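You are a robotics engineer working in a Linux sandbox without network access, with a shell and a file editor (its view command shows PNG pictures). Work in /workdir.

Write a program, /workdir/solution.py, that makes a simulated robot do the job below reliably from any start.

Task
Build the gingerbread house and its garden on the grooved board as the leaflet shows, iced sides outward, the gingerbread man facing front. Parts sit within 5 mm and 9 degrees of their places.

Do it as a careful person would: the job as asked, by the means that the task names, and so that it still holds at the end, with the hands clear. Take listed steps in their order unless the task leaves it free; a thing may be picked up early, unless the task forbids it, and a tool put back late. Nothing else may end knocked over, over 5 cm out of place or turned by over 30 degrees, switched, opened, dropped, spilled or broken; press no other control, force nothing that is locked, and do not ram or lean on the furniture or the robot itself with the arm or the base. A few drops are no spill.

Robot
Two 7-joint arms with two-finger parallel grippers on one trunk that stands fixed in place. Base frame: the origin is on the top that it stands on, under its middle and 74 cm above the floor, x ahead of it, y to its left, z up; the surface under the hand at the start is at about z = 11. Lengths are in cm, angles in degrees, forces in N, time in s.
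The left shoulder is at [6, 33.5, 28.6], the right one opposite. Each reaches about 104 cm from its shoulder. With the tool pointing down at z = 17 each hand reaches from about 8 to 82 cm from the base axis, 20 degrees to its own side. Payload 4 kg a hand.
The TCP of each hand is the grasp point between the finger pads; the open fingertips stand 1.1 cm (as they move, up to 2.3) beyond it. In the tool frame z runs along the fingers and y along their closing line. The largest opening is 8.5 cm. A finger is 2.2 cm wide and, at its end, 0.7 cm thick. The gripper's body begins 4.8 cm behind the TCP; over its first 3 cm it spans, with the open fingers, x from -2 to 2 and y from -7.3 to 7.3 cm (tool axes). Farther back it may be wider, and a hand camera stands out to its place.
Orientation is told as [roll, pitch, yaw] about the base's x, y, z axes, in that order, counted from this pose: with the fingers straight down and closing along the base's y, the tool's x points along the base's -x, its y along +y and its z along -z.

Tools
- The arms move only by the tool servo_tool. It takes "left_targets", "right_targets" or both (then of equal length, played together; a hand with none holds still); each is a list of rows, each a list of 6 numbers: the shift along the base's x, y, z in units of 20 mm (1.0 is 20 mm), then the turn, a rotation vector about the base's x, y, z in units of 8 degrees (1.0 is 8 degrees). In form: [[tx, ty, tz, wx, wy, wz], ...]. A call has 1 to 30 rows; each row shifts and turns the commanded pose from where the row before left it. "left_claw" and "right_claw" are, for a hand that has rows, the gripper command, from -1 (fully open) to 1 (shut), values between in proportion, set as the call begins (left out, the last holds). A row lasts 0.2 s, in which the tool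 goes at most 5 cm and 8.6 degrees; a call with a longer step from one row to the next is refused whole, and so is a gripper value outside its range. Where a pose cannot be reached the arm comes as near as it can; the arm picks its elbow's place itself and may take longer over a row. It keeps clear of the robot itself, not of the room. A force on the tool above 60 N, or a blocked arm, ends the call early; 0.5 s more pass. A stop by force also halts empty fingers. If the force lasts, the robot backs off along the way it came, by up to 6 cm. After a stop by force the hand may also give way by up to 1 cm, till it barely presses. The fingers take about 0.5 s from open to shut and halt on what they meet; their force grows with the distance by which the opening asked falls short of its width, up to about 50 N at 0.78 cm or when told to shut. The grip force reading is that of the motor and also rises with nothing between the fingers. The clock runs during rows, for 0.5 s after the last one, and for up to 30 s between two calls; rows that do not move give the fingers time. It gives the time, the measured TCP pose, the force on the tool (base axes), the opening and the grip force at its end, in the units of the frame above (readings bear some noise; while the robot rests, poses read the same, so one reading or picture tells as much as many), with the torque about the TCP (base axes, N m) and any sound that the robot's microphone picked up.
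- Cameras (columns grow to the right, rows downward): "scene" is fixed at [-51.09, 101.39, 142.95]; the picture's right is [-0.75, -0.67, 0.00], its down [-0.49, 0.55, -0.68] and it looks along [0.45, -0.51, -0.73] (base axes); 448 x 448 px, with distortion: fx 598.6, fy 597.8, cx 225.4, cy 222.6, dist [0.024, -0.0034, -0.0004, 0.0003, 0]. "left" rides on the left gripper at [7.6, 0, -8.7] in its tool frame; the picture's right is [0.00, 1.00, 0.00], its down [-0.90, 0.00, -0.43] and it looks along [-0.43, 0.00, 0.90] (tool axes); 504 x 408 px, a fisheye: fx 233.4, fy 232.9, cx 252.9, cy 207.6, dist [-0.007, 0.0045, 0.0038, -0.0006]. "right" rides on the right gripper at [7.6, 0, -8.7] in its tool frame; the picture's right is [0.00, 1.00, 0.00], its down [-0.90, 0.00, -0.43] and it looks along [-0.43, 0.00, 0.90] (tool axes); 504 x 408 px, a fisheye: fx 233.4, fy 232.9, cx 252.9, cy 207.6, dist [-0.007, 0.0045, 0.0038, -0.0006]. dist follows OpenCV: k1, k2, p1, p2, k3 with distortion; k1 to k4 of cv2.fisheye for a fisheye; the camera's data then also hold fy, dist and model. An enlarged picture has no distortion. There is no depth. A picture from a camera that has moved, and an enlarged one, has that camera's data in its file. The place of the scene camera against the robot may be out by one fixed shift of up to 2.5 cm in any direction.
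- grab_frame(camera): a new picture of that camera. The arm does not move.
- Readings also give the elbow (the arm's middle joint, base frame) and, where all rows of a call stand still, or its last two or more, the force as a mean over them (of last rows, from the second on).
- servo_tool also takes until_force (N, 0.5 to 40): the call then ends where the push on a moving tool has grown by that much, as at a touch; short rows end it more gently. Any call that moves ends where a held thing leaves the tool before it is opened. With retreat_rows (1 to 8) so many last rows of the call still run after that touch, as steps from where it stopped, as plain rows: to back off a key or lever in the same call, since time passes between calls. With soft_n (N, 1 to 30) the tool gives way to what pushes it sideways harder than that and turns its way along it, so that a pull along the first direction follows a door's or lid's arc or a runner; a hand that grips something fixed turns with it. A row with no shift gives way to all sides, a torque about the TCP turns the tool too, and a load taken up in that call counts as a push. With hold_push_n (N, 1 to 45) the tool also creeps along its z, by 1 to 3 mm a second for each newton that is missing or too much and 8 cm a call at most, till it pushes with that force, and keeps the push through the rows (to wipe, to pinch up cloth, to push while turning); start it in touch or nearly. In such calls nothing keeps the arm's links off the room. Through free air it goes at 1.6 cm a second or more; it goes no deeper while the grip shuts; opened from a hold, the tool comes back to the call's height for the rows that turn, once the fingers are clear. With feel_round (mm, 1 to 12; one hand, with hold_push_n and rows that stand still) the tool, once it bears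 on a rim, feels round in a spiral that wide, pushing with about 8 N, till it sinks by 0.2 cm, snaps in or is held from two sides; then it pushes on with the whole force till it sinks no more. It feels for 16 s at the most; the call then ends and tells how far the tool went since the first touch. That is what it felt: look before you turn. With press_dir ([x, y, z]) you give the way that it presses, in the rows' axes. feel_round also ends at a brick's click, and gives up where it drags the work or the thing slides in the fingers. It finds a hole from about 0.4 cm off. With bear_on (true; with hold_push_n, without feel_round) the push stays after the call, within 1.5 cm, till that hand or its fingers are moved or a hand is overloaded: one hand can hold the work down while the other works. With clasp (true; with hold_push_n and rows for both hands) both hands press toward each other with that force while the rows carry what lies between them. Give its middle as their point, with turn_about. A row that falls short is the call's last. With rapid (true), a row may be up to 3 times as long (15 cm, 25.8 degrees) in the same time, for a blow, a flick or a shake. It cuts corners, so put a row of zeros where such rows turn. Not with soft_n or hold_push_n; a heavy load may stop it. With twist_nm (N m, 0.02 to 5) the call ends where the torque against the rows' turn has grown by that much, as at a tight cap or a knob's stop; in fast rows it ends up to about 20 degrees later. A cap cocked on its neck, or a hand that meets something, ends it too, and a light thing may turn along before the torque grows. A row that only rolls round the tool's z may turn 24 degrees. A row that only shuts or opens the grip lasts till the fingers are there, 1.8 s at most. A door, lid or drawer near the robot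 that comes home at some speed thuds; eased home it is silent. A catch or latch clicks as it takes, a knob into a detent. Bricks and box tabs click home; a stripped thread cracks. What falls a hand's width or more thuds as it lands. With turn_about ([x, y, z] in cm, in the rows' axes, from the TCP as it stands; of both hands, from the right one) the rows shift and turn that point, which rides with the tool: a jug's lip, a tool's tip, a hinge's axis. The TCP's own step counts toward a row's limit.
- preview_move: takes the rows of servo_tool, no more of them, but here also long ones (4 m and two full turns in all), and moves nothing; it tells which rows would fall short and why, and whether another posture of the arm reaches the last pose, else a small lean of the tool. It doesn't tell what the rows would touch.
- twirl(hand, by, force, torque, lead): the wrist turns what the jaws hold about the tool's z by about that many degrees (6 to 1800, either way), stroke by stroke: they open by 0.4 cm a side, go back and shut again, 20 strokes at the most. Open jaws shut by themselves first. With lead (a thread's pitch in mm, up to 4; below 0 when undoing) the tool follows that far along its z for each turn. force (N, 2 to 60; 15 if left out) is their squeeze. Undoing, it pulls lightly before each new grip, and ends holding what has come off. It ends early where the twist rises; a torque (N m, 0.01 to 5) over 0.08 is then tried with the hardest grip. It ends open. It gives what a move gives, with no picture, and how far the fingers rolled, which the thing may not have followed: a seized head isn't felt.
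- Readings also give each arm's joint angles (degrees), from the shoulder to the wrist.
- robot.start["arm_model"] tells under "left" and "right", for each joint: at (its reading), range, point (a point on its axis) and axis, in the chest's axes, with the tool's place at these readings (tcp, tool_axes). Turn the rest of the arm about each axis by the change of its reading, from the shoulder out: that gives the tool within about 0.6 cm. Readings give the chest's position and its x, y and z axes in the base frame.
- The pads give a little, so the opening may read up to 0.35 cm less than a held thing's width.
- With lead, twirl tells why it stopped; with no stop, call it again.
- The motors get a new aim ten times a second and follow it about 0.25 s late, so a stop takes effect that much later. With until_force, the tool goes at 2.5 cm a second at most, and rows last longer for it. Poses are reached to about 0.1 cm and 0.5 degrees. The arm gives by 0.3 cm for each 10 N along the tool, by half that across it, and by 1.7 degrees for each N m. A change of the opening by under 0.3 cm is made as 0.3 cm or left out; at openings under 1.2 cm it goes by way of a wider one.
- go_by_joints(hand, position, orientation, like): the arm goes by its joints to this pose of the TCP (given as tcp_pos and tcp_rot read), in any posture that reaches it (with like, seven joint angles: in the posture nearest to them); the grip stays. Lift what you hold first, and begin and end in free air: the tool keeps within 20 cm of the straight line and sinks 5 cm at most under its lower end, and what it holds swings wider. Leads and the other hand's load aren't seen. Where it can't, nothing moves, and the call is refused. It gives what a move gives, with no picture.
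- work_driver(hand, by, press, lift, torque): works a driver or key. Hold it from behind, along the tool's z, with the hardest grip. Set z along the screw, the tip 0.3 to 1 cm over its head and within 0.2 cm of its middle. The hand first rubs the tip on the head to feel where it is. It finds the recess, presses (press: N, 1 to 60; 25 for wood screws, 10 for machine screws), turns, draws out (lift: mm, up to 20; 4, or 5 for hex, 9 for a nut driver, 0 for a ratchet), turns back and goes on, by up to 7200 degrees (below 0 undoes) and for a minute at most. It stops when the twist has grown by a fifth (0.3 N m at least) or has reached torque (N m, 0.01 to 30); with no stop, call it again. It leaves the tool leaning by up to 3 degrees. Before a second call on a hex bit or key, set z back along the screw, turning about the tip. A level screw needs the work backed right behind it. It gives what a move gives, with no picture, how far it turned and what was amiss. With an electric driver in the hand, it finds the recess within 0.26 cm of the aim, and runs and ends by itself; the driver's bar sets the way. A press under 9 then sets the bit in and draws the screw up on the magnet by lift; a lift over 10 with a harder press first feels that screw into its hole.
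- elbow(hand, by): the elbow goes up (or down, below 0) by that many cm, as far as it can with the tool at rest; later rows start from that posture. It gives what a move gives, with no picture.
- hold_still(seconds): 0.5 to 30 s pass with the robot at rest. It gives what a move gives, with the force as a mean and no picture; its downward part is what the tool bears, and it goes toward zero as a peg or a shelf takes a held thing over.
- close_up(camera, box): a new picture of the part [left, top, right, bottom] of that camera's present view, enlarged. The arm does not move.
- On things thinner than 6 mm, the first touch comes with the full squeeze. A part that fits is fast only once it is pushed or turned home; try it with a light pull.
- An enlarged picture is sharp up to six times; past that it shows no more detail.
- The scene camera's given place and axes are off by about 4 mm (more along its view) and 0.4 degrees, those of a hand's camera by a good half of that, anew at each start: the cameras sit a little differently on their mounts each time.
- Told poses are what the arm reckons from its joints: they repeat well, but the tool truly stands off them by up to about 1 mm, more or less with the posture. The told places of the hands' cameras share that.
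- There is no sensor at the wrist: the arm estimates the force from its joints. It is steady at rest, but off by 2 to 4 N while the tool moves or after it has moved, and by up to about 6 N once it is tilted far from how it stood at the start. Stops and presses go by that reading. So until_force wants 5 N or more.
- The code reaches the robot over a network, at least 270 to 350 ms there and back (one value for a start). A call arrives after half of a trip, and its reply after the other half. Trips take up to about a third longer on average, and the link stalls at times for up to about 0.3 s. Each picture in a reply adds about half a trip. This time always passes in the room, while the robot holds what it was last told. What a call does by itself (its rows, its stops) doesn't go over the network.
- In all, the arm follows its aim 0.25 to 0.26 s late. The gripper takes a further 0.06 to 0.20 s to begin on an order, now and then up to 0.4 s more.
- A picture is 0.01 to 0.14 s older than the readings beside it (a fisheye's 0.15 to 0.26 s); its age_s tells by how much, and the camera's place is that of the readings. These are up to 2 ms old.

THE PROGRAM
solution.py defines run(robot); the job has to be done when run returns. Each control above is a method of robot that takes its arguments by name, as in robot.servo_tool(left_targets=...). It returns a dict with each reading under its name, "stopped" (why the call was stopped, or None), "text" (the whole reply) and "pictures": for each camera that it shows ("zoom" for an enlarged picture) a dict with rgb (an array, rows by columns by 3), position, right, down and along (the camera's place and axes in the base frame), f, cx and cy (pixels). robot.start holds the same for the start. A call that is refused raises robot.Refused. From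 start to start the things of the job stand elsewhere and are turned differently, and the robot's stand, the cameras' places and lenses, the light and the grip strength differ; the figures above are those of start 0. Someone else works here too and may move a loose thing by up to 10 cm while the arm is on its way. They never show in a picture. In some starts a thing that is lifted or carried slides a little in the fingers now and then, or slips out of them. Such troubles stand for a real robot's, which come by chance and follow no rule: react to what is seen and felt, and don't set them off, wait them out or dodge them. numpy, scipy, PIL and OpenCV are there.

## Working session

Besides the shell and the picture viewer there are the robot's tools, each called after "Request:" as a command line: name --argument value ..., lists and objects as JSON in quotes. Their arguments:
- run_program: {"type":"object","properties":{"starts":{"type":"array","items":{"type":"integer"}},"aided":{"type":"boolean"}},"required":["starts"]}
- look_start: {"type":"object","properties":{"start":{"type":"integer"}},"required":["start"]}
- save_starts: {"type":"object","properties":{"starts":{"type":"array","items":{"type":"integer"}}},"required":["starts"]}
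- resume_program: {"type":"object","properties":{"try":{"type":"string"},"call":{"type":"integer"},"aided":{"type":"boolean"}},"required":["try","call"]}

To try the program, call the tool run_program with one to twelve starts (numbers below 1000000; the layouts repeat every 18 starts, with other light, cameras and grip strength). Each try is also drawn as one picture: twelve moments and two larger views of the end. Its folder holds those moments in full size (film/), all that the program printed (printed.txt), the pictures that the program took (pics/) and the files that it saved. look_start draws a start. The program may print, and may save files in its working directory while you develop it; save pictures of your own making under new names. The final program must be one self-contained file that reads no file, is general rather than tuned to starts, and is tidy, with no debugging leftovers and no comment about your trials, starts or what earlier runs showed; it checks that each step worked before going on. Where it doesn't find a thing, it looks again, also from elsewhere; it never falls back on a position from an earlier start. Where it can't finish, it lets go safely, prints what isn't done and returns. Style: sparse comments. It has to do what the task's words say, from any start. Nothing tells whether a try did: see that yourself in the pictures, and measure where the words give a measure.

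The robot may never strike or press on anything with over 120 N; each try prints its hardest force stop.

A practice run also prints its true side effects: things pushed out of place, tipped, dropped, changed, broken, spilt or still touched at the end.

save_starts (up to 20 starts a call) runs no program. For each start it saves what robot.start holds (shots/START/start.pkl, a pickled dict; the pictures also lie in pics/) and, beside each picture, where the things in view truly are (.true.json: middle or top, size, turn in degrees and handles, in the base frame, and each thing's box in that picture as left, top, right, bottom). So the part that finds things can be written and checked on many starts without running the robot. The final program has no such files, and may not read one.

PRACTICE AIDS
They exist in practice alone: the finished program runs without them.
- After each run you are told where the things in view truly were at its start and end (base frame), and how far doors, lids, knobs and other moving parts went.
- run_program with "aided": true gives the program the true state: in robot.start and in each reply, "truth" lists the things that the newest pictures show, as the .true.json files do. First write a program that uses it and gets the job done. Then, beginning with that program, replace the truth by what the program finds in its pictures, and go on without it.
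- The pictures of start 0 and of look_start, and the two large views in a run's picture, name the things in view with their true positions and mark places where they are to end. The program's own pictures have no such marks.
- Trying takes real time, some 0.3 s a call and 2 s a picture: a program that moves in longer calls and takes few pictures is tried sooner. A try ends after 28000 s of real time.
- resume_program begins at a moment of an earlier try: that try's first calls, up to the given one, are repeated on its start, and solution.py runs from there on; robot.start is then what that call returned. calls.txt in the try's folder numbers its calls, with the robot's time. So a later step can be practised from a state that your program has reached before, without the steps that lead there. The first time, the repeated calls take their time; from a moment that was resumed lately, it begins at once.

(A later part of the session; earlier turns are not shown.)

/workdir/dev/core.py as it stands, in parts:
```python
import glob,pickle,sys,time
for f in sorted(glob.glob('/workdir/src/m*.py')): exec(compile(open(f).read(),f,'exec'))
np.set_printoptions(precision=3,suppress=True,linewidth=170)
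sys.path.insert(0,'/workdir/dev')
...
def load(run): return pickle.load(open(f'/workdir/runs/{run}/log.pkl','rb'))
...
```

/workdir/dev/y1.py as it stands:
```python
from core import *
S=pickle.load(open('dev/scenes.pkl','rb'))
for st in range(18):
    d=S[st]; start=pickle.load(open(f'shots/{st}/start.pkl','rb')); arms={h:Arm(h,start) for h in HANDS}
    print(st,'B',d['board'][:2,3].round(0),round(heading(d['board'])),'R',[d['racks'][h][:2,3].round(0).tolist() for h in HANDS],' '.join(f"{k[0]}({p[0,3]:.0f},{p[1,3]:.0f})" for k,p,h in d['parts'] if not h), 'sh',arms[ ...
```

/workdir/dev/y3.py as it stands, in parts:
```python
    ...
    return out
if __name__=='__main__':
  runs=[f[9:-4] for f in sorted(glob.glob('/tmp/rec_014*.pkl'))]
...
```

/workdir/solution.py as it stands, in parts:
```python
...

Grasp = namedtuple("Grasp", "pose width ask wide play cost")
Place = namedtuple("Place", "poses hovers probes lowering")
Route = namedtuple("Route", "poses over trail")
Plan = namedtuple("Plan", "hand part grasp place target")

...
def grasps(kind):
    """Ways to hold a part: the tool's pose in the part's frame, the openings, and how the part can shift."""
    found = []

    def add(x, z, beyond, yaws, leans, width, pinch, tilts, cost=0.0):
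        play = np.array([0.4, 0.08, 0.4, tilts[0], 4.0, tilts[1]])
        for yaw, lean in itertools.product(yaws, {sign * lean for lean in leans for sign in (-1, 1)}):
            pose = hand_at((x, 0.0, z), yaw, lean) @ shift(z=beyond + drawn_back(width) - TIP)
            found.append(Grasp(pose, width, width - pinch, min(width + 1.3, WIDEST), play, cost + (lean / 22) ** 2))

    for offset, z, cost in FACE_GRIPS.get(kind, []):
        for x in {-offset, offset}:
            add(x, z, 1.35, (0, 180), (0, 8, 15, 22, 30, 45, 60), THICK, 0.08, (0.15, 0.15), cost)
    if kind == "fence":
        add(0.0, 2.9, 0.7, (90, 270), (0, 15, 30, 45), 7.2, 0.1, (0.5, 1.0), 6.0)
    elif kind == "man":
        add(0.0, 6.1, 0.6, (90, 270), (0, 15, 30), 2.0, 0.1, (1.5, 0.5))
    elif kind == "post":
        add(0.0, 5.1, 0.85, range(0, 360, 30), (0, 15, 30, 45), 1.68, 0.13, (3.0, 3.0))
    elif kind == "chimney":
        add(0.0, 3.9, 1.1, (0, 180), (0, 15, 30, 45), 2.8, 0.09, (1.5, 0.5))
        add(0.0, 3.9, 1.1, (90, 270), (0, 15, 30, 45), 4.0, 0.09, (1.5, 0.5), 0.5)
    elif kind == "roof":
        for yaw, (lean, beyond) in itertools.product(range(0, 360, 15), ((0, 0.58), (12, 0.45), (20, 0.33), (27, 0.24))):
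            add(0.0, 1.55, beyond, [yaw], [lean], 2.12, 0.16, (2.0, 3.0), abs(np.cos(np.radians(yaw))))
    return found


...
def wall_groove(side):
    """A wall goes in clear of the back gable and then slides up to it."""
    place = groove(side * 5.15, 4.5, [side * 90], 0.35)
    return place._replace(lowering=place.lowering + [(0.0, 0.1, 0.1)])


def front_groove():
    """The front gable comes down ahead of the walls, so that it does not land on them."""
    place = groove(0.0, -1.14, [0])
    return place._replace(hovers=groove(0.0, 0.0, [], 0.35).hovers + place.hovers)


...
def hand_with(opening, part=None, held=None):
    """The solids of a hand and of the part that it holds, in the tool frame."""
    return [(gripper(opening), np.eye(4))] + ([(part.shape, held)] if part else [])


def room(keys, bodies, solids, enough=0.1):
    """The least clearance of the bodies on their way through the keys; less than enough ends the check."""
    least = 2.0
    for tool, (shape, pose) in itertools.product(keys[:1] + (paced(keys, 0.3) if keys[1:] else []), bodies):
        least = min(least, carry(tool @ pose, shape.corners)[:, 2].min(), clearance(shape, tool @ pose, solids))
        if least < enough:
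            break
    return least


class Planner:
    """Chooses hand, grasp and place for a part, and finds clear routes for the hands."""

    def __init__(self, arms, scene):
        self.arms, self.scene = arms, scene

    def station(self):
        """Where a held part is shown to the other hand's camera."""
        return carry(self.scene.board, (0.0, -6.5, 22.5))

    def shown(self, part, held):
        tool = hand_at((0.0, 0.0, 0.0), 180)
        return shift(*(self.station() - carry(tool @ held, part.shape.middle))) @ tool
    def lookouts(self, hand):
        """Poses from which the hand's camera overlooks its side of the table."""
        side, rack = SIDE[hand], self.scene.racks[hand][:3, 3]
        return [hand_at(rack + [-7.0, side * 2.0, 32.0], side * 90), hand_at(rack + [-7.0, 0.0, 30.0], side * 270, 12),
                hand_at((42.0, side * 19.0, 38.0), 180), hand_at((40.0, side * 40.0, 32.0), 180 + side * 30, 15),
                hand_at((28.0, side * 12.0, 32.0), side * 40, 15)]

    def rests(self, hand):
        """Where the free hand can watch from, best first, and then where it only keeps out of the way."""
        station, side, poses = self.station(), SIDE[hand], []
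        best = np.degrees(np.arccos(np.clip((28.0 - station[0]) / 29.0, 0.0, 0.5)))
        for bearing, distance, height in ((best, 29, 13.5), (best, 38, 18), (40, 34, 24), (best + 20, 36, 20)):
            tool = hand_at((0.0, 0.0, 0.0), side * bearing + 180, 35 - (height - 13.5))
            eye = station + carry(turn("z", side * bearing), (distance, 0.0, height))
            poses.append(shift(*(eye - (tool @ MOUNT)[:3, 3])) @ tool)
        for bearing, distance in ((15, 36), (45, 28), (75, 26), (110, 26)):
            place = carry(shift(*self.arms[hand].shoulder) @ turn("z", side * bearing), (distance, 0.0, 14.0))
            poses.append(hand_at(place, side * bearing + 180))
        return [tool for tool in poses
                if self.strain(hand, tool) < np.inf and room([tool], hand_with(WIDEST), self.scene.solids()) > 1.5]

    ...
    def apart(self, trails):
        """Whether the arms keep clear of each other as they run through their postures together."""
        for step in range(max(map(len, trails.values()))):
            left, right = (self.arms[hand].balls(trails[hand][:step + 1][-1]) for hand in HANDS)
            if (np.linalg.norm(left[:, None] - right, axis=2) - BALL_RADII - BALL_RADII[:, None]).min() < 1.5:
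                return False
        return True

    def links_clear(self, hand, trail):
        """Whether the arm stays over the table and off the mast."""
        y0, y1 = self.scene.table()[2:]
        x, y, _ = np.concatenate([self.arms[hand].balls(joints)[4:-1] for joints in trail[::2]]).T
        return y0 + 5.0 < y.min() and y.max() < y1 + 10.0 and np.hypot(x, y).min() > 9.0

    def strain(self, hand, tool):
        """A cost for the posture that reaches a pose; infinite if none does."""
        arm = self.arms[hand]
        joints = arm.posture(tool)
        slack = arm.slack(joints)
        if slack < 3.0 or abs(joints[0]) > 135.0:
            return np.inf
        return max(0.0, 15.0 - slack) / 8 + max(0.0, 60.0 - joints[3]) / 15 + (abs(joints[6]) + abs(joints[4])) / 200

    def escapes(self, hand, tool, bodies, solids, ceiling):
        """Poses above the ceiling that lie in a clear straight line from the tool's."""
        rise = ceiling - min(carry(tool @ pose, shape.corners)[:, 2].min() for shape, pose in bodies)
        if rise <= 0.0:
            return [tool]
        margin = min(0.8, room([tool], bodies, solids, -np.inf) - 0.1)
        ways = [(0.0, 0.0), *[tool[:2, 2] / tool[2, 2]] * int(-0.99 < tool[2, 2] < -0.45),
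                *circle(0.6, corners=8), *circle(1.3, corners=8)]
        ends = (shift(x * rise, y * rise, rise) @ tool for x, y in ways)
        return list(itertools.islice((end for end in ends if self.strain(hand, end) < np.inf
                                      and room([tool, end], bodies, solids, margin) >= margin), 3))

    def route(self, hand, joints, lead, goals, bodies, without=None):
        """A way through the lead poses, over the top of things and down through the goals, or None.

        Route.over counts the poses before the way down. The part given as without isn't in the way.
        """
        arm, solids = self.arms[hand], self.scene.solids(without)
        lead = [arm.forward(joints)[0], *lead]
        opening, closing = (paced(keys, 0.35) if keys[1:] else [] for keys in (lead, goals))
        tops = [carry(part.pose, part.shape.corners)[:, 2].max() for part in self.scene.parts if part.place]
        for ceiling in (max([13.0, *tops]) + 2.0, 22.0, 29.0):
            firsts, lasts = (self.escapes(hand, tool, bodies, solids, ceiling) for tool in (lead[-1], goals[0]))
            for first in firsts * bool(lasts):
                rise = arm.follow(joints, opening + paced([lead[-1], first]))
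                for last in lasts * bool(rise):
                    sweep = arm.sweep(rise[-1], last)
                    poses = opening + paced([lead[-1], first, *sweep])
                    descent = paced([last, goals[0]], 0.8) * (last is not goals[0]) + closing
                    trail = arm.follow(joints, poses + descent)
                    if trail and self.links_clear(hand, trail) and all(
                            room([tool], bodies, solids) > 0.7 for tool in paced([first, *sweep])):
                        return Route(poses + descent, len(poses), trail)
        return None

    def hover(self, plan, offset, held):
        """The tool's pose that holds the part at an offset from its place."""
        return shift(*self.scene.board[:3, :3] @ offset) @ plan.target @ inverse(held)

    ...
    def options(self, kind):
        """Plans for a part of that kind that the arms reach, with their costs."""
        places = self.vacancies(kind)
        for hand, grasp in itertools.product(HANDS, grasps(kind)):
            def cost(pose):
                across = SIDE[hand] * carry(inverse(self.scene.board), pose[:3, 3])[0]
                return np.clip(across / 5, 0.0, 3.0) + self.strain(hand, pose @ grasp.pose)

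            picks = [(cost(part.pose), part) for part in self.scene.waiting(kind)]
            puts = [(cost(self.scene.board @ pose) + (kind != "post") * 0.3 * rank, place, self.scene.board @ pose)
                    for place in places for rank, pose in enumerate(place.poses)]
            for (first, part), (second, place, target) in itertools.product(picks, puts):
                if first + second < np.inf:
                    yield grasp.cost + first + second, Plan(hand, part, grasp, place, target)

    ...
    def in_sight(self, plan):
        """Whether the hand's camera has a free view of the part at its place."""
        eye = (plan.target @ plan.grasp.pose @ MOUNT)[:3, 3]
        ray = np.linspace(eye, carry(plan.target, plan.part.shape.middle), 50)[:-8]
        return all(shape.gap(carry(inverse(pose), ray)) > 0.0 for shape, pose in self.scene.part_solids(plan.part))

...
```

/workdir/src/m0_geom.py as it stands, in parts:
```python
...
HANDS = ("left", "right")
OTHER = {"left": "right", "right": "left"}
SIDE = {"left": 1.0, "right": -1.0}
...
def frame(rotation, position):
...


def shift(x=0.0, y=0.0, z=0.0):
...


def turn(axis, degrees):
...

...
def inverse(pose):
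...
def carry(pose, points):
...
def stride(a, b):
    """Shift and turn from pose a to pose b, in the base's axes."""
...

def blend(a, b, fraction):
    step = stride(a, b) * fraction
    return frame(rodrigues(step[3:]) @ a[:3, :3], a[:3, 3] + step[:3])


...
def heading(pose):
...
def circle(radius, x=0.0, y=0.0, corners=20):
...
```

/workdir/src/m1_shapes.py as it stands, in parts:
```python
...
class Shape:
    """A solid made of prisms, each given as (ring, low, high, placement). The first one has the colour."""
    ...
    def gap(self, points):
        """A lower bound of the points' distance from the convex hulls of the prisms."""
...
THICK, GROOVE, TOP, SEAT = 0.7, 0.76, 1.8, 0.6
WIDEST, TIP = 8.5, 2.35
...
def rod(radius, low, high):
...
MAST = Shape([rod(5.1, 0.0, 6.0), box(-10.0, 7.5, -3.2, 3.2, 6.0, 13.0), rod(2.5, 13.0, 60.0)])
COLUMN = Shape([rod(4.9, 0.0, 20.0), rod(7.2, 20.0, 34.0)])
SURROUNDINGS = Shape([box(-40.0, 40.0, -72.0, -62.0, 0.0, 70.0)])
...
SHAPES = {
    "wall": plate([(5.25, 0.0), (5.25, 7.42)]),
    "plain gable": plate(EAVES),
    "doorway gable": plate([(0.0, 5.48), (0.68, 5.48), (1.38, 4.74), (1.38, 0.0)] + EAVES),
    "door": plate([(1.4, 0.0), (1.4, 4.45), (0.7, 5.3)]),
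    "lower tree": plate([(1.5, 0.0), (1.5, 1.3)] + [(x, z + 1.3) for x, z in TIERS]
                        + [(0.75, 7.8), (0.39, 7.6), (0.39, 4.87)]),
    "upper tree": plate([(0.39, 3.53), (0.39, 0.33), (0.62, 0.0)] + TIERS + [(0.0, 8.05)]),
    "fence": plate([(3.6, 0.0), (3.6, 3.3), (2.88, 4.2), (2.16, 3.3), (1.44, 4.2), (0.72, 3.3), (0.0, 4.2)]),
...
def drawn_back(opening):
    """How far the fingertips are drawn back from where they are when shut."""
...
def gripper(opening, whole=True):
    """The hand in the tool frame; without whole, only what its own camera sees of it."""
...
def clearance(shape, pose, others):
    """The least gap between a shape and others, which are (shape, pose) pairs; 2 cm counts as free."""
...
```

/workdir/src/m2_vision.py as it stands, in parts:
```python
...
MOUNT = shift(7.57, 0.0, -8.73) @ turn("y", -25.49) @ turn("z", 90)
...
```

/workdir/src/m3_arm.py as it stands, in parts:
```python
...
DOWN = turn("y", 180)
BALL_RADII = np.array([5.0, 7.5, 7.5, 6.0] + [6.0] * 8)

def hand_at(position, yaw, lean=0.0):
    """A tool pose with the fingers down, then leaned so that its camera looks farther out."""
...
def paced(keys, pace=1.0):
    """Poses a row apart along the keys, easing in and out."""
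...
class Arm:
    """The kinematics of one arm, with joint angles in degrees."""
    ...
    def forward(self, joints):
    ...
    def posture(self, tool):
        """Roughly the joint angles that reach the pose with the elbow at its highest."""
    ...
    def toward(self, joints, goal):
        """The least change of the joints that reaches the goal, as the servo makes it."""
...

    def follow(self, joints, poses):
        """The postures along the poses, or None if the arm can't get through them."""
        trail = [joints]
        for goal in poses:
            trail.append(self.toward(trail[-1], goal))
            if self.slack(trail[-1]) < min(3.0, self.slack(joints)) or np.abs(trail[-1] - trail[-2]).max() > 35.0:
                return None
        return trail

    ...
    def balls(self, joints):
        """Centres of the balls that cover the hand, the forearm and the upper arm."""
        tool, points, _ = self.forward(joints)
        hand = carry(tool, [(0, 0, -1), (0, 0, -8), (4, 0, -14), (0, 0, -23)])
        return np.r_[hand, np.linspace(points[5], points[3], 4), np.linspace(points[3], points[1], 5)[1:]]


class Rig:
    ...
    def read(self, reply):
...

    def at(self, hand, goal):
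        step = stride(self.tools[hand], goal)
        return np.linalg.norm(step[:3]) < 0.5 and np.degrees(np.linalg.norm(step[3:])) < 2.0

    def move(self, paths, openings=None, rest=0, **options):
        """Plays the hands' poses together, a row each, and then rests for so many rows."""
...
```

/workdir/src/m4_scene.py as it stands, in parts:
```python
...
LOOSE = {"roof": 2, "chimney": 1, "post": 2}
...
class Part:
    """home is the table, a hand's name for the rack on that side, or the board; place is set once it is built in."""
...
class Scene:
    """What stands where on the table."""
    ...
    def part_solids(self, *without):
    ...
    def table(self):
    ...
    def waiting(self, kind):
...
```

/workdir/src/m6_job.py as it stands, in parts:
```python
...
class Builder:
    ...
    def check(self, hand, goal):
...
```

```bash
cd /workdir; cat > src/m5_plan.py <<'E'


# ---------------------------------------------------------------- planning

Grasp = namedtuple("Grasp", "pose width ask wide play cost")
Place = namedtuple("Place", "poses hovers probes lowering")
Route = namedtuple("Route", "poses over trail")
Plan = namedtuple("Plan", "hand part grasp place target")

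FACE_GRIPS = {
    "wall": [(0.0, 6.4, 0.0), (0.0, 7.0, 0.4), (1.0, 7.0, 1.0), (1.8, 7.0, 1.8), (3.0, 6.4, 4.0)],
    "plain gable": [(0.0, 10.7, 0.0)],
    "doorway gable": [(0.0, 10.7, 0.0)],
    "door": [(0.0, 4.0, 0.0), (0.0, 4.5, 0.3), (0.4, 4.6, 0.8)],
    "lower tree": [(0.0, 6.6, 0.0), (0.0, 7.1, 0.3)],
    "upper tree": [(0.0, 8.15, 0.0)],
    "fence": [(0.0, 3.1, 0.0), (0.0, 3.5, 0.3), (1.44, 3.4, 1.0), (2.6, 3.4, 2.0)],
}
ROUGH = 20.0
RIM = TOP - SEAT


@cache
def grasps(kind):
    """Ways to hold a part: the tool's pose in the part's frame, the openings, and how the part can shift.

    The openings asked for squeeze with about 4 N. A ROUGH grasp only serves to set a part aside.
    """
    found = []

    def add(x, z, beyond, yaws, leans, width, ask, tilts, cost=0.0):
        play = np.array([0.4, 0.08, 0.4, tilts[0], 4.0, tilts[1]])
        for yaw, lean in itertools.product(yaws, sorted({sign * lean for lean in leans for sign in (-1, 1)})):
            pose = hand_at((x, 0.0, z), yaw, lean) @ shift(z=beyond + drawn_back(width) - TIP)
            found.append(Grasp(pose, width, ask, min(width + 1.3, WIDEST), play, cost + (lean / 22) ** 2))

    for offset, z, cost in FACE_GRIPS.get(kind, []):
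        for x in sorted({-offset, offset}):
            add(x, z, 1.35, (0, 180), (0, 8, 15, 22, 30, 45, 60), THICK, 0.62, (0.15, 0.15), cost)
    if kind == "fence":
        add(0.0, 2.9, 0.7, (90, 270), (0, 15, 30, 45, 55), 7.2, 7.1, (0.5, 1.0), ROUGH)
    elif kind == "man":
        add(0.0, 6.1, 0.6, (90, 270), (0, 15, 30), 2.0, 1.935, (1.5, 0.5))
    elif kind == "post":
        add(0.0, 5.1, 0.85, range(0, 360, 30), (0, 15, 30, 45), 1.68, 1.525, (3.0, 3.0))
    elif kind == "chimney":
        add(0.0, 3.9, 1.1, (0, 180), (0, 15, 30, 45), 2.8, 2.675, (1.5, 0.5))
        add(0.0, 3.9, 1.1, (90, 270), (0, 15, 30, 45), 4.0, 3.91, (1.5, 0.5), 0.5)
        add(0.0, 3.6, 0.3, (0, 180), (45, 55, 65), 2.8, 2.675, (1.5, 0.5), ROUGH)
        add(0.0, 3.6, 0.3, (90, 270), (45, 55, 65), 4.0, 3.91, (1.5, 0.5), ROUGH)
    elif kind == "roof":
        for lean, beyond in ((0, 0.58), (12, 0.45), (20, 0.33), (27, 0.24)):
            for yaw in range(0, 360, 15):
                add(0.0, 1.55, beyond, [yaw], [lean], 2.12, 2.015, (1.0, 1.5), abs(np.cos(np.radians(yaw))))
    return found


def groove(u, v, yaws, ahead=0.0):
    """A place that a part is lowered into from a hover. Offsets from it are poses in the board's axes.

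    The first probe ends in free air and the others past a rim that could stop the part.
    """
    hover, *probes, seated = (shift(0.0, -ahead, RIM + z) for z in (0.65, 0.25, -0.35, -0.6, -0.85, -1.1))
    return Place([shift(u, v, SEAT) @ turn("z", yaw) for yaw in yaws], [hover], probes, [seated])


def wall_groove(side):
    """A wall goes in clear of the back gable and then slides up to it."""
    place = groove(side * 5.15, 4.5, [side * 90], 0.35)
    return place._replace(lowering=place.lowering + [shift(0.0, 0.1, 0.1)])


def front_groove():
    """The front gable comes down ahead of the walls, so that it does not land on them."""
    place = groove(0.0, -1.14, [0])
    return place._replace(hovers=groove(0.0, 0.0, [], 0.35).hovers + place.hovers)


def fence_groove(side):
    """A fence tips over a rim unfelt, so its inner corner goes in first and slides to the groove's end."""
    place = groove(side * 8.5, -10.8, [0, 180])
    tilted = [shift(side * u, 0.0, RIM + z) @ turn("y", -side * 5.0)
              for u, z in ((0.35, 0.55), (0.35, -0.12), (-0.15, -0.12))]
    return place._replace(probes=tilted + [shift(-side * 0.1, 0.0, RIM - 0.45), place.probes[-1]])


def crossing(side):
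    poses = [shift(side * 10.6, -4.8, SEAT + 1.3) @ turn("z", yaw) for yaw in (-90, 90)]
    return Place(poses, [shift(z=7.0)], [shift(z=z) for z in (3.9, 3.15, 2.6, 2.2)], [shift(z=0.15)])


def slope(side):
    pose = shift(side * 3.49, 4.5, SEAT + 9.62) @ turn("y", side * 39.85)
    up, out = -side * pose[:3, 0], pose[:3, 2]
    return Place([pose, pose @ turn("z", 180)], [shift(*0.5 * up + 1.2 * out)], [],
                 [shift(*0.45 * up + 0.05 * out), shift(*0.05 * up)])


PLACES = {
    "plain gable": [groove(0.0, 10.14, [180])],
    "wall": [wall_groove(-1), wall_groove(1)],
    "doorway gable": [front_groove()],
    "door": [groove(-2.2, -3.39, [-90, 90])],
    "roof": [slope(-1), slope(1)],
    "chimney": [Place([shift(0.0, 7.5, SEAT + 12.0) @ turn("z", yaw) for yaw in (0, 180)],
                      [shift(z=1.05)], [], [shift(z=0.1)])],
    "lower tree": [groove(side * 10.6, -4.8, [0, 180]) for side in (-1, 1)],
    "upper tree": [crossing(-1), crossing(1)],
    "man": [groove(4.2, -6.0, [0])],
    "fence": [fence_groove(-1), fence_groove(1)],
    "post": [groove(side * 2.7, -10.8, range(0, 360, 30)) for side in (-1, 1)],
}
IN_RACK = groove(0.0, 0.0, [])
ON_TABLE = Place([], [shift(z=1.0)], [], [shift(z=0.05)])
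ELBOW_ROOM = Shape([rod(10.0, 0.0, 5.0)])


def backed(tool):
    return tool @ shift(z=-4.5)


def raised(tool):
    return shift(z=2.5) @ tool


def let_go(grasp):
    return round(min(grasp.width + 0.9, WIDEST), 1)


def hand_with(opening, part=None, held=None):
    """The solids of a hand and of the part that it holds, in the tool frame."""
    return [(gripper(opening), np.eye(4))] + ([(part.shape, held)] if part else [])


def room(keys, bodies, solids, enough=0.1):
    """The least clearance of the bodies on their way through the keys; less than enough ends the check."""
    least = 2.0
    for tool, (shape, pose) in itertools.product(keys[:1] + (paced(keys, 0.3) if keys[1:] else []), bodies):
        least = min(least, carry(tool @ pose, shape.corners)[:, 2].min(), clearance(shape, tool @ pose, solids))
        if least < enough:
            break
    return least


def after(joints, trip):
    return joints | {hand: route.trail[-1] for move in trip for hand, route in move.items()}


class Planner:
    """Chooses hand, grasp and place for a part, and finds clear routes for the hands.

    spare widens all margins while a plan is chosen, so that it still holds when things turn out a little otherwise.
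    """

    def __init__(self, arms, scene):
        self.arms, self.scene = arms, scene
        self.failures, self.spare = Counter(), 0.0

    # ---- poses

    def station(self):
        """Where a held part is shown to the other hand's camera."""
        return carry(self.scene.board, (0.0, -6.5, 22.5))

    def shown(self, part, held):
        tool = hand_at((0.0, 0.0, 0.0), 180)
        return shift(*(self.station() - carry(tool @ held, part.shape.middle))) @ tool

    def overhead(self):
        return hand_at(carry(self.scene.board, (0.0, -3.0, 25.0)), 180)

    def lookouts(self, hand):
        """Poses from which the hand's camera overlooks its side of the table."""
        side, rack = SIDE[hand], self.scene.racks[hand][:3, 3]
        return [hand_at(rack + [-7.0, side * 2.0, 32.0], side * 90), hand_at(rack + [-7.0, 0.0, 30.0], side * 270, 12),
                hand_at((42.0, side * 19.0, 38.0), 180), hand_at((40.0, side * 40.0, 32.0), 180 + side * 30, 15),
                hand_at((28.0, side * 12.0, 32.0), side * 40, 15)]

    def rests(self, hand):
        """Where the free hand can watch from, best first, and then where it only keeps out of the way."""
        station, side, poses = self.station(), SIDE[hand], []
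        best = np.degrees(np.arccos(np.clip((28.0 - station[0]) / 29.0, 0.0, 0.5)))
        for bearing, distance, height in ((best, 29, 13.5), (best, 38, 18), (40, 34, 24), (best + 20, 36, 20)):
            tool = hand_at((0.0, 0.0, 0.0), side * bearing + 180, 35 - (height - 13.5))
            eye = station + carry(turn("z", side * bearing), (distance, 0.0, height))
            poses.append(shift(*(eye - (tool @ MOUNT)[:3, 3])) @ tool)
        for bearing, distance in ((15, 36), (45, 28), (75, 26), (110, 26)):
            place = carry(shift(*self.arms[hand].shoulder) @ turn("z", side * bearing), (distance, 0.0, 14.0))
            poses.append(hand_at(place, side * bearing + 180))
        return [tool for tool in poses
                if self.strain(hand, tool) < np.inf and room([tool], hand_with(WIDEST), self.scene.solids()) > 1.5]

    def hover(self, plan, offset, held):
        """The tool's pose that holds the part at an offset from its place."""
        anchor = frame(self.scene.board[:3, :3], plan.target[:3, 3])
        return anchor @ offset @ inverse(anchor) @ plan.target @ inverse(held)

    def way_down(self, plan, held):
        place = plan.place
        keys = [self.hover(plan, offset, held) for offset in place.hovers + place.probes[:-1] + place.lowering]
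        return [raised(keys[0]), *keys]

    # ---- routes

    def apart(self, trails):
        """Whether the arms keep clear of each other as they run through their postures together."""
        for step in range(max(map(len, trails.values()))):
            left, right = (self.arms[hand].balls(trails[hand][:step + 1][-1]) for hand in HANDS)
            gaps = np.linalg.norm(left[:, None] - right, axis=2) - BALL_RADII - BALL_RADII[:, None]
            if gaps.min() < 0.5 + self.spare:
                return False
        return True

    def links_clear(self, hand, trail):
        """Whether the arm stays over the table and off the mast."""
        y0, y1 = self.scene.table()[2:]
        x, y, _ = np.concatenate([self.arms[hand].balls(joints)[4:] for joints in trail[::2]]).T
        return min(y.min() - y0 - 4.0, y1 + 11.0 - y.max(), np.hypot(x, y).min() - 8.0) > self.spare

    def follow(self, hand, joints, poses):
        return self.arms[hand].follow(joints, poses, 1.0 + 2.5 * self.spare)

    def strain(self, hand, tool):
        """A cost for the posture that reaches a pose; infinite if none does."""
        arm = self.arms[hand]
        joints = arm.posture(tool)
        slack = arm.slack(joints)
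        if slack < 1.0 + 2.0 * self.spare or abs(joints[0]) > 135.0:
            return np.inf
        return max(0.0, 15.0 - slack) / 8 + max(0.0, 60.0 - joints[3]) / 15 + (abs(joints[6]) + abs(joints[4])) / 200

    def escapes(self, hand, tool, bodies, solids, ceiling):
        """Poses above the ceiling that lie in a clear straight line from the tool's."""
        rise = ceiling - min(carry(tool @ pose, shape.corners)[:, 2].min() for shape, pose in bodies)
        if rise <= 0.0:
            return [tool]
        margin = min(0.5 + 0.3 * self.spare, room([tool], bodies, solids, -np.inf) - 0.2 + 0.1 * self.spare)
        ways = [(0.0, 0.0), *[tool[:2, 2] / tool[2, 2]] * int(-0.99 < tool[2, 2] < -0.4),
                *circle(0.6, corners=8), *circle(1.3, corners=8)]
        ends = (shift(x * rise, y * rise, rise) @ tool for x, y in ways)
        return list(itertools.islice((end for end in ends if self.strain(hand, end) < np.inf
                                      and room([tool, end], bodies, solids, margin) >= margin), 4))

    def route(self, hand, joints, lead, goals, bodies, without=None):
        """A way through the lead poses, over the top of things and down through the goals, or None.

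        Route.over counts the poses before the way down. The part given as without isn't in the way.
        """
        arm, solids = self.arms[hand], self.scene.solids(without)
        lead = [arm.forward(joints)[0], *lead]
        if len(lead + goals) == 2 and close(lead[0], goals[0], 1.0):
            return Route([], 0, [joints])
        opening, closing = (paced(keys, 0.35) if keys[1:] else [] for keys in (lead, goals))
        tops = [carry(part.pose, part.shape.corners)[:, 2].max() for part in self.scene.parts if part.place]
        for ceiling in (max([13.0, *tops]) + 2.0, 22.0, 29.0):
            firsts, lasts = (self.escapes(hand, tool, bodies, solids, ceiling) for tool in (lead[-1], goals[0]))
            for first in firsts * bool(lasts):
                rise = self.follow(hand, joints, opening + paced([lead[-1], first]))
                for last in lasts * bool(rise):
                    sweep = arm.sweep(rise[-1], last)
                    poses = opening + paced([lead[-1], first, *sweep])
                    descent = paced([last, goals[0]], 0.8) * (last is not goals[0]) + closing
                    trail = self.follow(hand, joints, poses + descent)
                    if trail and self.links_clear(hand, trail) and all(
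                            room([tool], bodies, solids) > 0.45 + 0.25 * self.spare for tool in paced([first, *sweep])):
                        return Route(poses + descent, len(poses), trail)
        return None

    def trip(self, joints, hand, route, onward=()):
        """Moves that take a hand along its route, and the other one clear of the postures that follow; or None.

        A move holds the routes that the hands run together.
        """
        other, ahead = OTHER[hand], [route.trail[-1], *onward]
        for rest in self.rests(other):
            way = self.apart({hand: ahead, other: [self.arms[other].posture(rest)]}) and self.route(
                other, joints[other], [], [rest], hand_with(WIDEST))
            if way and self.apart({hand: ahead, other: way.trail[-1:]}):
                own, others = {hand: route}, {other: way}
                for trip in ([own | others], [others, own], [own, others]):
                    if all(self.apart({each: move[each].trail if each in move else [after(joints, trip[:index])[each]]
                                       for each in HANDS}) for index, move in enumerate(trip)):
                        return trip
        return None

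    def fetching(self, plan, joints):
        """The trip to above the part, and the postures at the station with it (or just above its home); or None."""
        hand, part, grasp = plan[:3]
        tool, held = part.pose @ grasp.pose, inverse(grasp.pose)
        there = self.route(hand, joints[hand], [], [backed(tool), tool], hand_with(grasp.wide), part)
        goal = self.shown(part, held) if plan.place.poses else raised(tool)
        back = there and self.route(hand, there.trail[-1], [raised(tool)][:len(plan.place.poses)], [goal],
                                    hand_with(grasp.width, part, held), part)
        above = back and Route(there.poses[:there.over], there.over, there.trail[:there.over + 1])
        trip = above and self.trip(joints, hand, above, there.trail[there.over:] + back.trail)
        return trip and (trip, after(joints, trip) | {hand: back.trail[-1]})

    def bringing(self, plan, joints, held):
        """The trip that brings the held part to the first hover over its place, or None."""
        hand, part, grasp = plan[:3]
        keys = self.way_down(plan, held)
        route = self.route(hand, joints[hand], [], keys[:2], hand_with(grasp.width, part, held), part)
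        onward = route and self.follow(hand, route.trail[-1], paced([*keys[1:], backed(keys[-1])]))
        return onward and self.trip(joints, hand, route, onward)

    # ---- choosing

    def vacancies(self, kind):
        return [place for place in PLACES[kind] if all(part.place is not place for part in self.scene.parts)]

    def destinations(self, hand, part):
        """The part's free places on the board, as (cost, place, pose)."""
        return [((part.kind != "post") * 0.3 * rank, place, self.scene.board @ pose)
                for place in self.vacancies(part.kind) for rank, pose in enumerate(place.poses)]

    def asides(self, hand, part):
        """Places from which the part would be easier to take: its rack's far groove, or open spots on the table."""
        scene, solids = self.scene, self.scene.solids(part)
        if part.home in HANDS:
            target = scene.racks[part.home] @ shift(z=0.4)
            free = clearance(part.shape, target, scene.part_solids()) > 1.0
            return [(0.0, IN_RACK, target)] * int(free)
        x0, x1, y0, y1 = scene.table() + [8, -8, 8, -8]
        spots = sorted((abs(np.hypot(*(self.arms[hand].shoulder[:2] - (x, y))) - 42.0) / 5, x, y)
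                       for x in np.arange(max(x0, 10.0), x1, 4.0) for y in np.arange(y0, y1, 4.0))
        spots = itertools.islice((spot for spot in spots if clearance(ELBOW_ROOM, shift(*spot[1:]), solids) > 0), 4)
        return [(cost, ON_TABLE, shift(x, y) @ turn("z", heading(part.pose) + yaw))
                for cost, x, y in spots for yaw in range(0, 360, 45)] * (part.kind in LOOSE)

    def options(self, kind, destinations):
        """Plans for a part of that kind that the arms reach, with their costs."""
        for hand, part in itertools.product(HANDS, self.scene.waiting(kind)):
            def cost(pose, grasp):
                across = SIDE[hand] * carry(inverse(self.scene.board), pose[:3, 3])[0]
                return np.clip(across / 5, 0.0, 3.0) + self.strain(hand, pose @ grasp.pose)

            ends = destinations(hand, part)
            for grasp in grasps(kind):
                first = grasp.cost + cost(part.pose, grasp) + 3.0 * self.failures[hand, id(part), id(grasp)]
                for extra, place, target in ends * int(first < np.inf):
                    total = first + extra + cost(target, grasp)
                    if total < np.inf and not (place.poses and grasp.cost >= ROUGH):
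                        yield total, Plan(hand, part, grasp, place, target)

    def pick_room(self, plan):
        tool, solids = plan.part.pose @ plan.grasp.pose, self.scene.solids(plan.part)
        return min(room([tool, backed(tool)], hand_with(plan.grasp.wide), solids),
                   room([tool, raised(tool)], hand_with(plan.grasp.width), solids))

    def put_room(self, plan):
        keys, solids = self.way_down(plan, inverse(plan.grasp.pose)), self.scene.solids(plan.part)
        return min(room([keys[-1], backed(keys[-1])], hand_with(let_go(plan.grasp)), solids),
                   room(keys[::-1], hand_with(plan.grasp.width), solids))

    def in_sight(self, plan):
        """Whether the hand's camera has a free view of the part at its place."""
        eye = (plan.target @ plan.grasp.pose @ MOUNT)[:3, 3]
        ray = np.linspace(eye, carry(plan.target, plan.part.shape.middle), 50)[:-8]
        return all(shape.gap(carry(inverse(pose), ray)) > 0.0 for shape, pose in self.scene.part_solids(plan.part))

    def choose(self, options, joints):
        """The easiest plan with room to spare, else with less, and its first trip; None if there is none."""
        options, known = sorted(options, key=lambda option: option[0]), {}

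        def once(key, work, *arguments):
            if (work, key) not in known:
                known[work, key] = work(*arguments)
            return known[work, key]

        for margin, surcharge in ((0.5, 2.5), (0.3, 5.0), (0.12, 9.0), (0.12, np.inf)):
            for cost, plan in options:
                pick = plan.hand, id(plan.part), id(plan.grasp)
                put = *pick, id(plan.target)
                if cost > options[0][0] + surcharge:
                    break
                if surcharge < np.inf and not once(put, self.in_sight, plan):
                    continue
                if once(pick, self.pick_room, plan) >= margin and once(put, self.put_room, plan) >= margin:
                    fetch = once(pick, self.fetching, plan, joints)
                    if fetch and once(put, self.bringing, plan, fetch[1], inverse(plan.grasp.pose)):
                        return plan, fetch[0]
        return None

    def plan(self, kind, joints, destinations):
        self.spare = 1.0
        chosen = self.choose(self.options(kind, destinations), joints)
        self.spare = 0.0
        return chosen
E
python3 - <<'E'
import re
p='/workdir/src/m3_arm.py'; s=open(p).read()
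s=s.replace('[6.0] * 8)','[6.0] * 7)')
s=s.replace('np.linspace(points[3], points[1], 5)[1:]]','np.linspace(points[3], points[1], 5)[1:-1]]')
s=s.replace('''    def follow(self, joints, poses):
        """The postures along the poses, or None if the arm can't get through them."""''','''    def follow(self, joints, poses, slack):
        """The postures along the poses, or None if the arm can't get through them with so much slack."""''')
s=s.replace('min(3.0, self.slack(joints))','min(slack, self.slack(joints) - 0.5)')
s=s.replace('''            if self.slack(trail[-1]) < min(slack, self.slack(joints) - 0.5) or np.abs(trail[-1] - trail[-2]).max() > 35.0:
''','''            if self.slack(trail[-1]) < least or np.abs(trail[-1] - trail[-2]).max() > 35.0:
''').replace('''        trail = [joints]
        for goal in poses:''','''        trail, least = [joints], min(slack, self.slack(joints) - 0.5)
        for goal in poses:''')
s=s.replace('''    def at(self, hand, goal):
        step = stride(self.tools[hand], goal)
        return np.linalg.norm(step[:3]) < 0.5 and np.degrees(np.linalg.norm(step[3:])) < 2.0
''','''    def at(self, hand, goal):
        return close(self.tools[hand], goal, 0.5)
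''')
open(p,'w').write(s)
p='/workdir/src/m0_geom.py'; s=open(p).read()
s=s.replace('''def blend(a, b''','''def close(a, b, distance, degrees=2.0):
    step = stride(a, b)
    return np.linalg.norm(step[:3]) < distance and np.degrees(np.linalg.norm(step[3:])) < degrees


def blend(a, b''')
open(p,'w').write(s)
p='/workdir/src/m1_shapes.py'; s=open(p).read()
s=s.replace('COLUMN = Shape([rod(4.9, 0.0, 20.0), rod(7.2, 20.0, 34.0)])','COLUMN = Shape([rod(5.5, 0.0, 6.0), rod(5.25, 6.0, 20.0), rod(7.2, 20.0, 34.0)])')
open(p,'w').write(s)
E
cat > dev/u6.py <<'E'
from core import *
from multiprocessing import Pool
S=pickle.load(open('dev/scenes.pkl','rb'))
def make(st):
    start=pickle.load(open(f'shots/{st}/start.pkl','rb')); arms={h:Arm(h,start) for h in HANDS}
    sc=Scene(arms); d=S[st]; sc.board,sc.leaflet,sc.racks=d['board'],d['leaflet'],d['racks']; sc.parts=[Part(k,p,h or 'table') for k,p,h in d['parts']]
    return arms,sc,Planner(arms,sc)
def home(arms,pl):
    T={h:hand_at((42.0, SIDE[h] * 19.0, 38.0), 180) for h in HANDS}
    return {h:arms[h].toward(arms[h].posture(T[h]),T[h]) for h in HANDS}
def idx(pl,arms,h,q): 
    t=arms[h].forward(q[h])[0]; return int(np.argmin([np.linalg.norm(t-r) for r in pl.rests(h)]))
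def sim(st):
    arms,sc,pl=make(st); q=home(arms,pl); out=[]; T=time.time(); rows=0
    for kind in PLACES:
        n=0
        while pl.vacancies(kind) and n<4:
            n+=1; t=time.time(); mark=''; r=None
            if all(any(pl.route(h,q[h],[],[x],hand_with(8.5)) for x in pl.rests(h)) for h in HANDS): r=pl.plan(kind,q,pl.destinations)
            if r is None: q=home(arms,pl); r=pl.plan(kind,q,pl.destinations); mark='J'
            if r is None: r=pl.plan(kind,q,pl.asides); mark='A'
            if r is None: out.append(f'{kind}:FAIL'); break
            p,trip=r; h=p.hand; o=OTHER[h]; g=p.grasp; held=inverse(g.pose); rm=min(pl.pick_room(p),pl.put_room(p))
            pl.spare=1.0; trip,q2=pl.fetching(p,q); pl.spare=0.0; i=idx(pl,arms,o,q2)
            if p.place.poses:
                t2=pl.trip(q2,h,Route([],0,[q2[h]])); q2=after(q2,t2) if t2 else q2; mark+='' if t2 else '?'
            k=idx(pl,arms,o,q2); t3=pl.bringing(p,q2,held); keys=pl.way_down(p,held)
            if not t3: out.append(f'{kind}:NOBRING'); break
            q=after(q2,t3); j=idx(pl,arms,o,q); q[h]=pl.follow(h,q[h],paced([*keys[1:],backed(keys[-1])]))[-1]
            rows+=sum(max(len(x.poses) for x in m.values()) for m in trip+t3)
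            p.part.pose=p.target
            if p.place.poses: p.part.place,p.part.home=p.place,'board'
            lean=np.degrees(np.arccos(-g.pose[2,2]))
            out.append(f"{kind[:2]}{h[0].upper()}{mark}"+(f"{lean:.0f}" if lean>1 else '')+('e' if g.width==7.2 else '')+(f'r{i}{k}{j}' if i or j or k else '')+(f'm{rm:.2f}' if rm<.3 else '')+(f"[{time.time()-t:.0f}s]" if time.time()-t>8 else '')+(f"x{(g.pose@shift(z=1))[0,3]:.1f}" if abs((g.pose@shift(z=1))[0,3])>.3 and g.width==THICK else '')+('' if pl.in_sight(p) else 'B')+(f"@{p.target[:2,3].round()}" if p.place is ON_TABLE else ''))
    return f"{st} {' '.join(out)} {rows} {time.time()-T:.0f}s"
if __name__=='__main__':
    with Pool(2) as P:
        for x in P.imap(sim,eval(sys.argv[1]) if len(sys.argv)>1 else range(18)): print(x,flush=True)
E
timeout 560 python3 dev/u6.py "[6,7,14,17,9,0]"
```

```text
6 plR waR15 waL22 doL8r001 doL15x0.4 roR12 roL27 chR45 loRJ15 loL15 upL8r400 upR8r400 maR feR15r400 feL15r400x1.4 poR poL 771 32s
7 plR waL15r400 waRr400x-1.8 doL15r001 doRr400x0.4 roRr004 roL12r005 chimney:FAIL loL15 loL15r501 upR8r400 upper tree:FAIL maLr400 feR22r501x2.6 fence:FAIL poR15 poRA15r004[10s]@[ 46. -46.] poR 735 41s
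14 plRr001 waL15r400 waRr400x-1.8 doL15r001 doRr400x0.4 roR20 roL27 chRr001 loL15 loL8r501 upL60r200m0.22 upper tree:FAIL maLr400 feR22r501m0.23x1.4 fence:FAIL poR15 poL 694 32s
17 plR waR8 waL15x-1.0 doL doL8x0.4 roR roL chLr200 loR8 loL8 upR8 upL8 maR feL30r001 feR30r001x1.4 poL poR15 706 28s
9 plR waR waL15x-1.0 doL doL8x0.4 roL27 roR27 chR loR loL8 upL8 upR maR feR15 feL22 poR poL15 631 26s
0 plR waR waL15x-1.0 doL doL8x0.4 roR roL12 chR loR8 loL8 upR8 upL maR feL22 feR22x1.4 poL15 poL30r103 655 24s
```

```bash
cd /workdir; cat > dev/u7.py <<'E'
# why does planning fail: u7.py start kind which [min_room] [N]
from u6 import *
def stage(st,kind,which):
    arms,sc,pl=make(st)
    for k,places in PLACES.items():
        if k==kind: return arms,sc,pl
        for place in places:
            t=sc.board@place.poses[0]; p=min(sc.waiting(k),key=lambda p:np.linalg.norm(p.pose[:3,3]-t[:3,3])); p.pose,p.place,p.home=t,place,'board'
def name(s):
    for n,v in list(globals().items()):
        if v is s and n.isupper(): return n
    return next((k for k,v in SHAPES.items() if v is s),'?')
def worst(keys,bodies,solids): return min((room(keys,bodies,[s],-9),name(s[0])) for s in solids)
def gname(g):
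    p=g.pose@shift(z=1); return f"x{p[0,3]:.1f},{p[2,3]:.1f} y{heading(g.pose@DOWN):.0f} l{np.degrees(np.arctan2(-g.pose[2,0],-g.pose[2,2])):.0f}"
def why(pl,hand,q,lead,goals,bodies,part):
    arm=pl.arms[hand]; solids=pl.scene.solids(part); lead=[arm.forward(q)[0],*lead]; closing=paced(goals,.35) if goals[1:] else []; out=set()
    for ceiling in (19.1,22,29):
        firsts,lasts=(pl.escapes(hand,t,bodies,solids,ceiling) for t in (lead[-1],goals[0]))
        if not firsts: out.add('nofirst')
        if not lasts: out.add('nolast')
        for first in firsts:
            rise=pl.follow(hand,q,paced([*lead,first]))
            if not rise: out.add('rise'); continue
            for last in lasts:
                sweep=arm.sweep(rise[-1],last); poses=paced([*lead,first,*sweep]); trail=pl.follow(hand,q,poses+paced([last,goals[0]],.8)+closing)
                if not trail: out.add('follow' if not pl.follow(hand,q,poses) else 'followdown')
                elif not pl.links_clear(hand,trail): out.add('links')
                else: w=worst([first,*sweep],bodies,solids); out.add(f'sweep{w[1][:3]}')
    return ','.join(out)
if __name__=='__main__':
    st,kind,which=int(sys.argv[1]),sys.argv[2],int(sys.argv[3]); lim=float(sys.argv[4]) if len(sys.argv)>4 else 0; N=int(sys.argv[5]) if len(sys.argv)>5 else 14
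    arms,sc,pl=stage(st,kind,which); q=home(arms,pl); part=sc.waiting(kind)[which]; pl.spare=1.0
    print(kind,part.pose[:2,3],round(heading(part.pose)),'board',sc.board[:2,3])
    for hand in HANDS:
        rows=[]
        for g in sorted(grasps(kind),key=lambda g:g.cost):
            tool=part.pose@g.pose
            pr=min(worst([tool,backed(tool)],hand_with(g.wide),sc.solids(part)),worst([tool,raised(tool)],hand_with(g.width),sc.solids(part)))
            if pr[0]<lim or pl.strain(hand,tool)==np.inf: continue
            ok=''
            if pr[0]>.12:
                there=pl.route(hand,q[hand],[],[backed(tool),tool],hand_with(g.wide),part); b=hand_with(g.width,part,inverse(g.pose))
                if not there: ok='there:'+why(pl,hand,q[hand],[],[backed(tool),tool],hand_with(g.wide),part)
                else:
                    ends=pl.asides(hand,part); p=Plan(hand,part,g,*ends[0][1:]); f=pl.fetching(p,q)
                    if not f: ok='trip'
                    else:
                        p=min((Plan(hand,part,g,*e[1:]) for e in ends),key=lambda p:pl.strain(hand,p.target@g.pose))
                        ok=f'put{pl.put_room(p):.1f} s{pl.strain(hand,p.target@g.pose):.1f} '+('OK' if pl.bringing(p,f[1],inverse(g.pose)) else 'bring:'+why(pl,hand,f[1][hand],[],pl.way_down(p,inverse(g.pose))[:2],b,part))
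            rows.append(f"[{gname(g)} {pr[0]:.1f}{pr[1][:3] if pr[0]<.5 else ''} {ok}]")
            if len(rows)>=N: break
        print(' ',hand,' '.join(rows))
E
python3 dev/u7.py 14 fence 1 -1 10; python3 dev/u7.py 7 chimney 0 -1.5 12;  python3 dev/u7.py 14 "upper tree" 1 -1.5 12
```

```text
fence [ 13.406 -35.454] -90 board [21.161 -4.837]
  left [x-0.0,2.8 y-90 l15 -0.7COL ]
  right [x1.4,3.4 y180 l45 0.2COL there:links] [x2.6,3.4 y180 l45 -0.7SUR ] [x-0.0,2.8 y-90 l45 0.4RAC put0.5 s0.0 OK] [x-0.0,2.8 y-90 l55 -0.8RAC ]
chimney [  4.652 -41.861] 64 board [21.359 -6.049]
  left 
  right [x-0.0,4.0 y90 l45 -0.5COL ] [x-0.0,4.2 y90 l45 -0.3COL ] [x-0.0,4.1 y90 l55 -0.2COL ] [x-0.0,4.0 y90 l65 -1.0BOA ]
upper tree [ 18.406 -36.056] -90 board [21.161 -4.837]
  left [x0.0,8.1 y0 l0 -1.1COL ] [x-0.0,8.1 y180 l0 -1.1COL ] [x0.0,8.1 y0 l8 -1.1COL ] [x0.0,8.1 y180 l-8 -1.1COL ] [x0.0,8.1 y0 l15 -1.1COL ] [x0.0,8.1 y180 l-15 -1.1COL ] [x0.0,8.1 y0 l22 -1.3COL ] [x0.0,8.1 y180 l-22 -1.3COL ] [x0.0,8.1 y0 l30 -0.7COL ] [x0.0,8.1 y180 l-30 -0.7COL ] [x0.0,8.1 y0 l45 0.7 there:follow,followdown] [x0.0,8.1 y180 l-45 0.7 there:follow,followdown]
  right [x-0.0,8.1 y180 l45 1.3 there:links] [x0.0,8.1 y0 l60 0.1low ]
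```

```bash
cd /workdir; python3 - <<'E'
p='/workdir/src/m1_shapes.py'; s=open(p).read()
s=s.replace('rod(5.25, 6.0, 20.0), rod(7.2, 20.0, 34.0)])','rod(5.25, 6.0, 19.0), rod(5.7, 19.0, 22.5), rod(7.2, 22.5, 34.0)])')
open(p,'w').write(s)
p='/workdir/src/m5_plan.py'; s=open(p).read()
s=s.replace('(0, 8, 15, 22, 30, 45, 60), THICK','(0, 8, 15, 22, 30, 37, 45, 60), THICK')
s=s.replace('(0, 15, 30, 45, 55), 7.2','(0, 15, 30, 37, 45), 7.2')
s=s.replace('range(0, 360, 30), (0, 15, 30, 45), 1.68','range(0, 360, 30), (0, 15, 30, 40), 1.68')
s=s.replace('(45, 55, 65), 2.8','(34, 38, 45, 55), 2.8').replace('(45, 55, 65), 4.0','(34, 38, 45, 55), 4.0')
open(p,'w').write(s)
E
python3 dev/u7.py 7 chimney 0 -0.3 12;  python3 dev/u7.py 14 "upper tree" 1 -0.3 12; timeout 500 python3 dev/u6.py "[7,14]"
```

```text
chimney [  4.652 -41.861] 64 board [21.359 -6.049]
  left 
  right [x-0.6,4.4 y0 l34 1.5 there:links] [x-0.6,4.4 y0 l38 -0.1SUR ] [x-0.0,4.2 y90 l45 -0.3COL ] [x-0.0,4.1 y90 l55 -0.2COL ]
upper tree [ 18.406 -36.056] -90 board [21.161 -4.837]
  left [x0.0,8.1 y0 l0 0.3COL there:nolast] [x-0.0,8.1 y180 l0 0.3COL there:nolast] [x0.0,8.1 y0 l8 -0.0COL ] [x0.0,8.1 y180 l-8 -0.0COL ] [x0.0,8.1 y0 l15 -0.0COL ] [x0.0,8.1 y180 l-15 -0.0COL ] [x0.0,8.1 y0 l22 -0.0COL ] [x0.0,8.1 y180 l-22 -0.0COL ] [x0.0,8.1 y0 l30 0.2COL put2.0 s0.8 OK] [x0.0,8.1 y180 l-30 0.2COL put2.0 s0.4 OK] [x0.0,8.1 y0 l45 0.7 there:followdown,follow] [x0.0,8.1 y180 l-45 0.7 there:followdown,follow]
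  right [x-0.0,8.1 y180 l45 1.3 there:links] [x0.0,8.1 y0 l60 0.1low ]
7 plR waL15r400 waRr400x-1.8 doL15r001 doRr400x0.4 roRr004 roL12r005 chimney:FAIL loL15 loLr501 upR8r500 upLA30r553 upL8r400 maLr500 feR22r501x2.6 feRA37e feL8r401 poR15 poRA15r004[10s]@[ 46. -46.] poR 883 57s
14 plRr001 waL15r400 waRr400x-1.8 doL15r001 doRr400x0.4 roR20 roL27 chRr001 loL15 loLr501 upL60m0.22[9s] upLA30r553m0.16 upL8r401 maLr401B feR15r400m0.28 feRA37e feR15r001x-2.6 poR15r400 poL 807 51s
```

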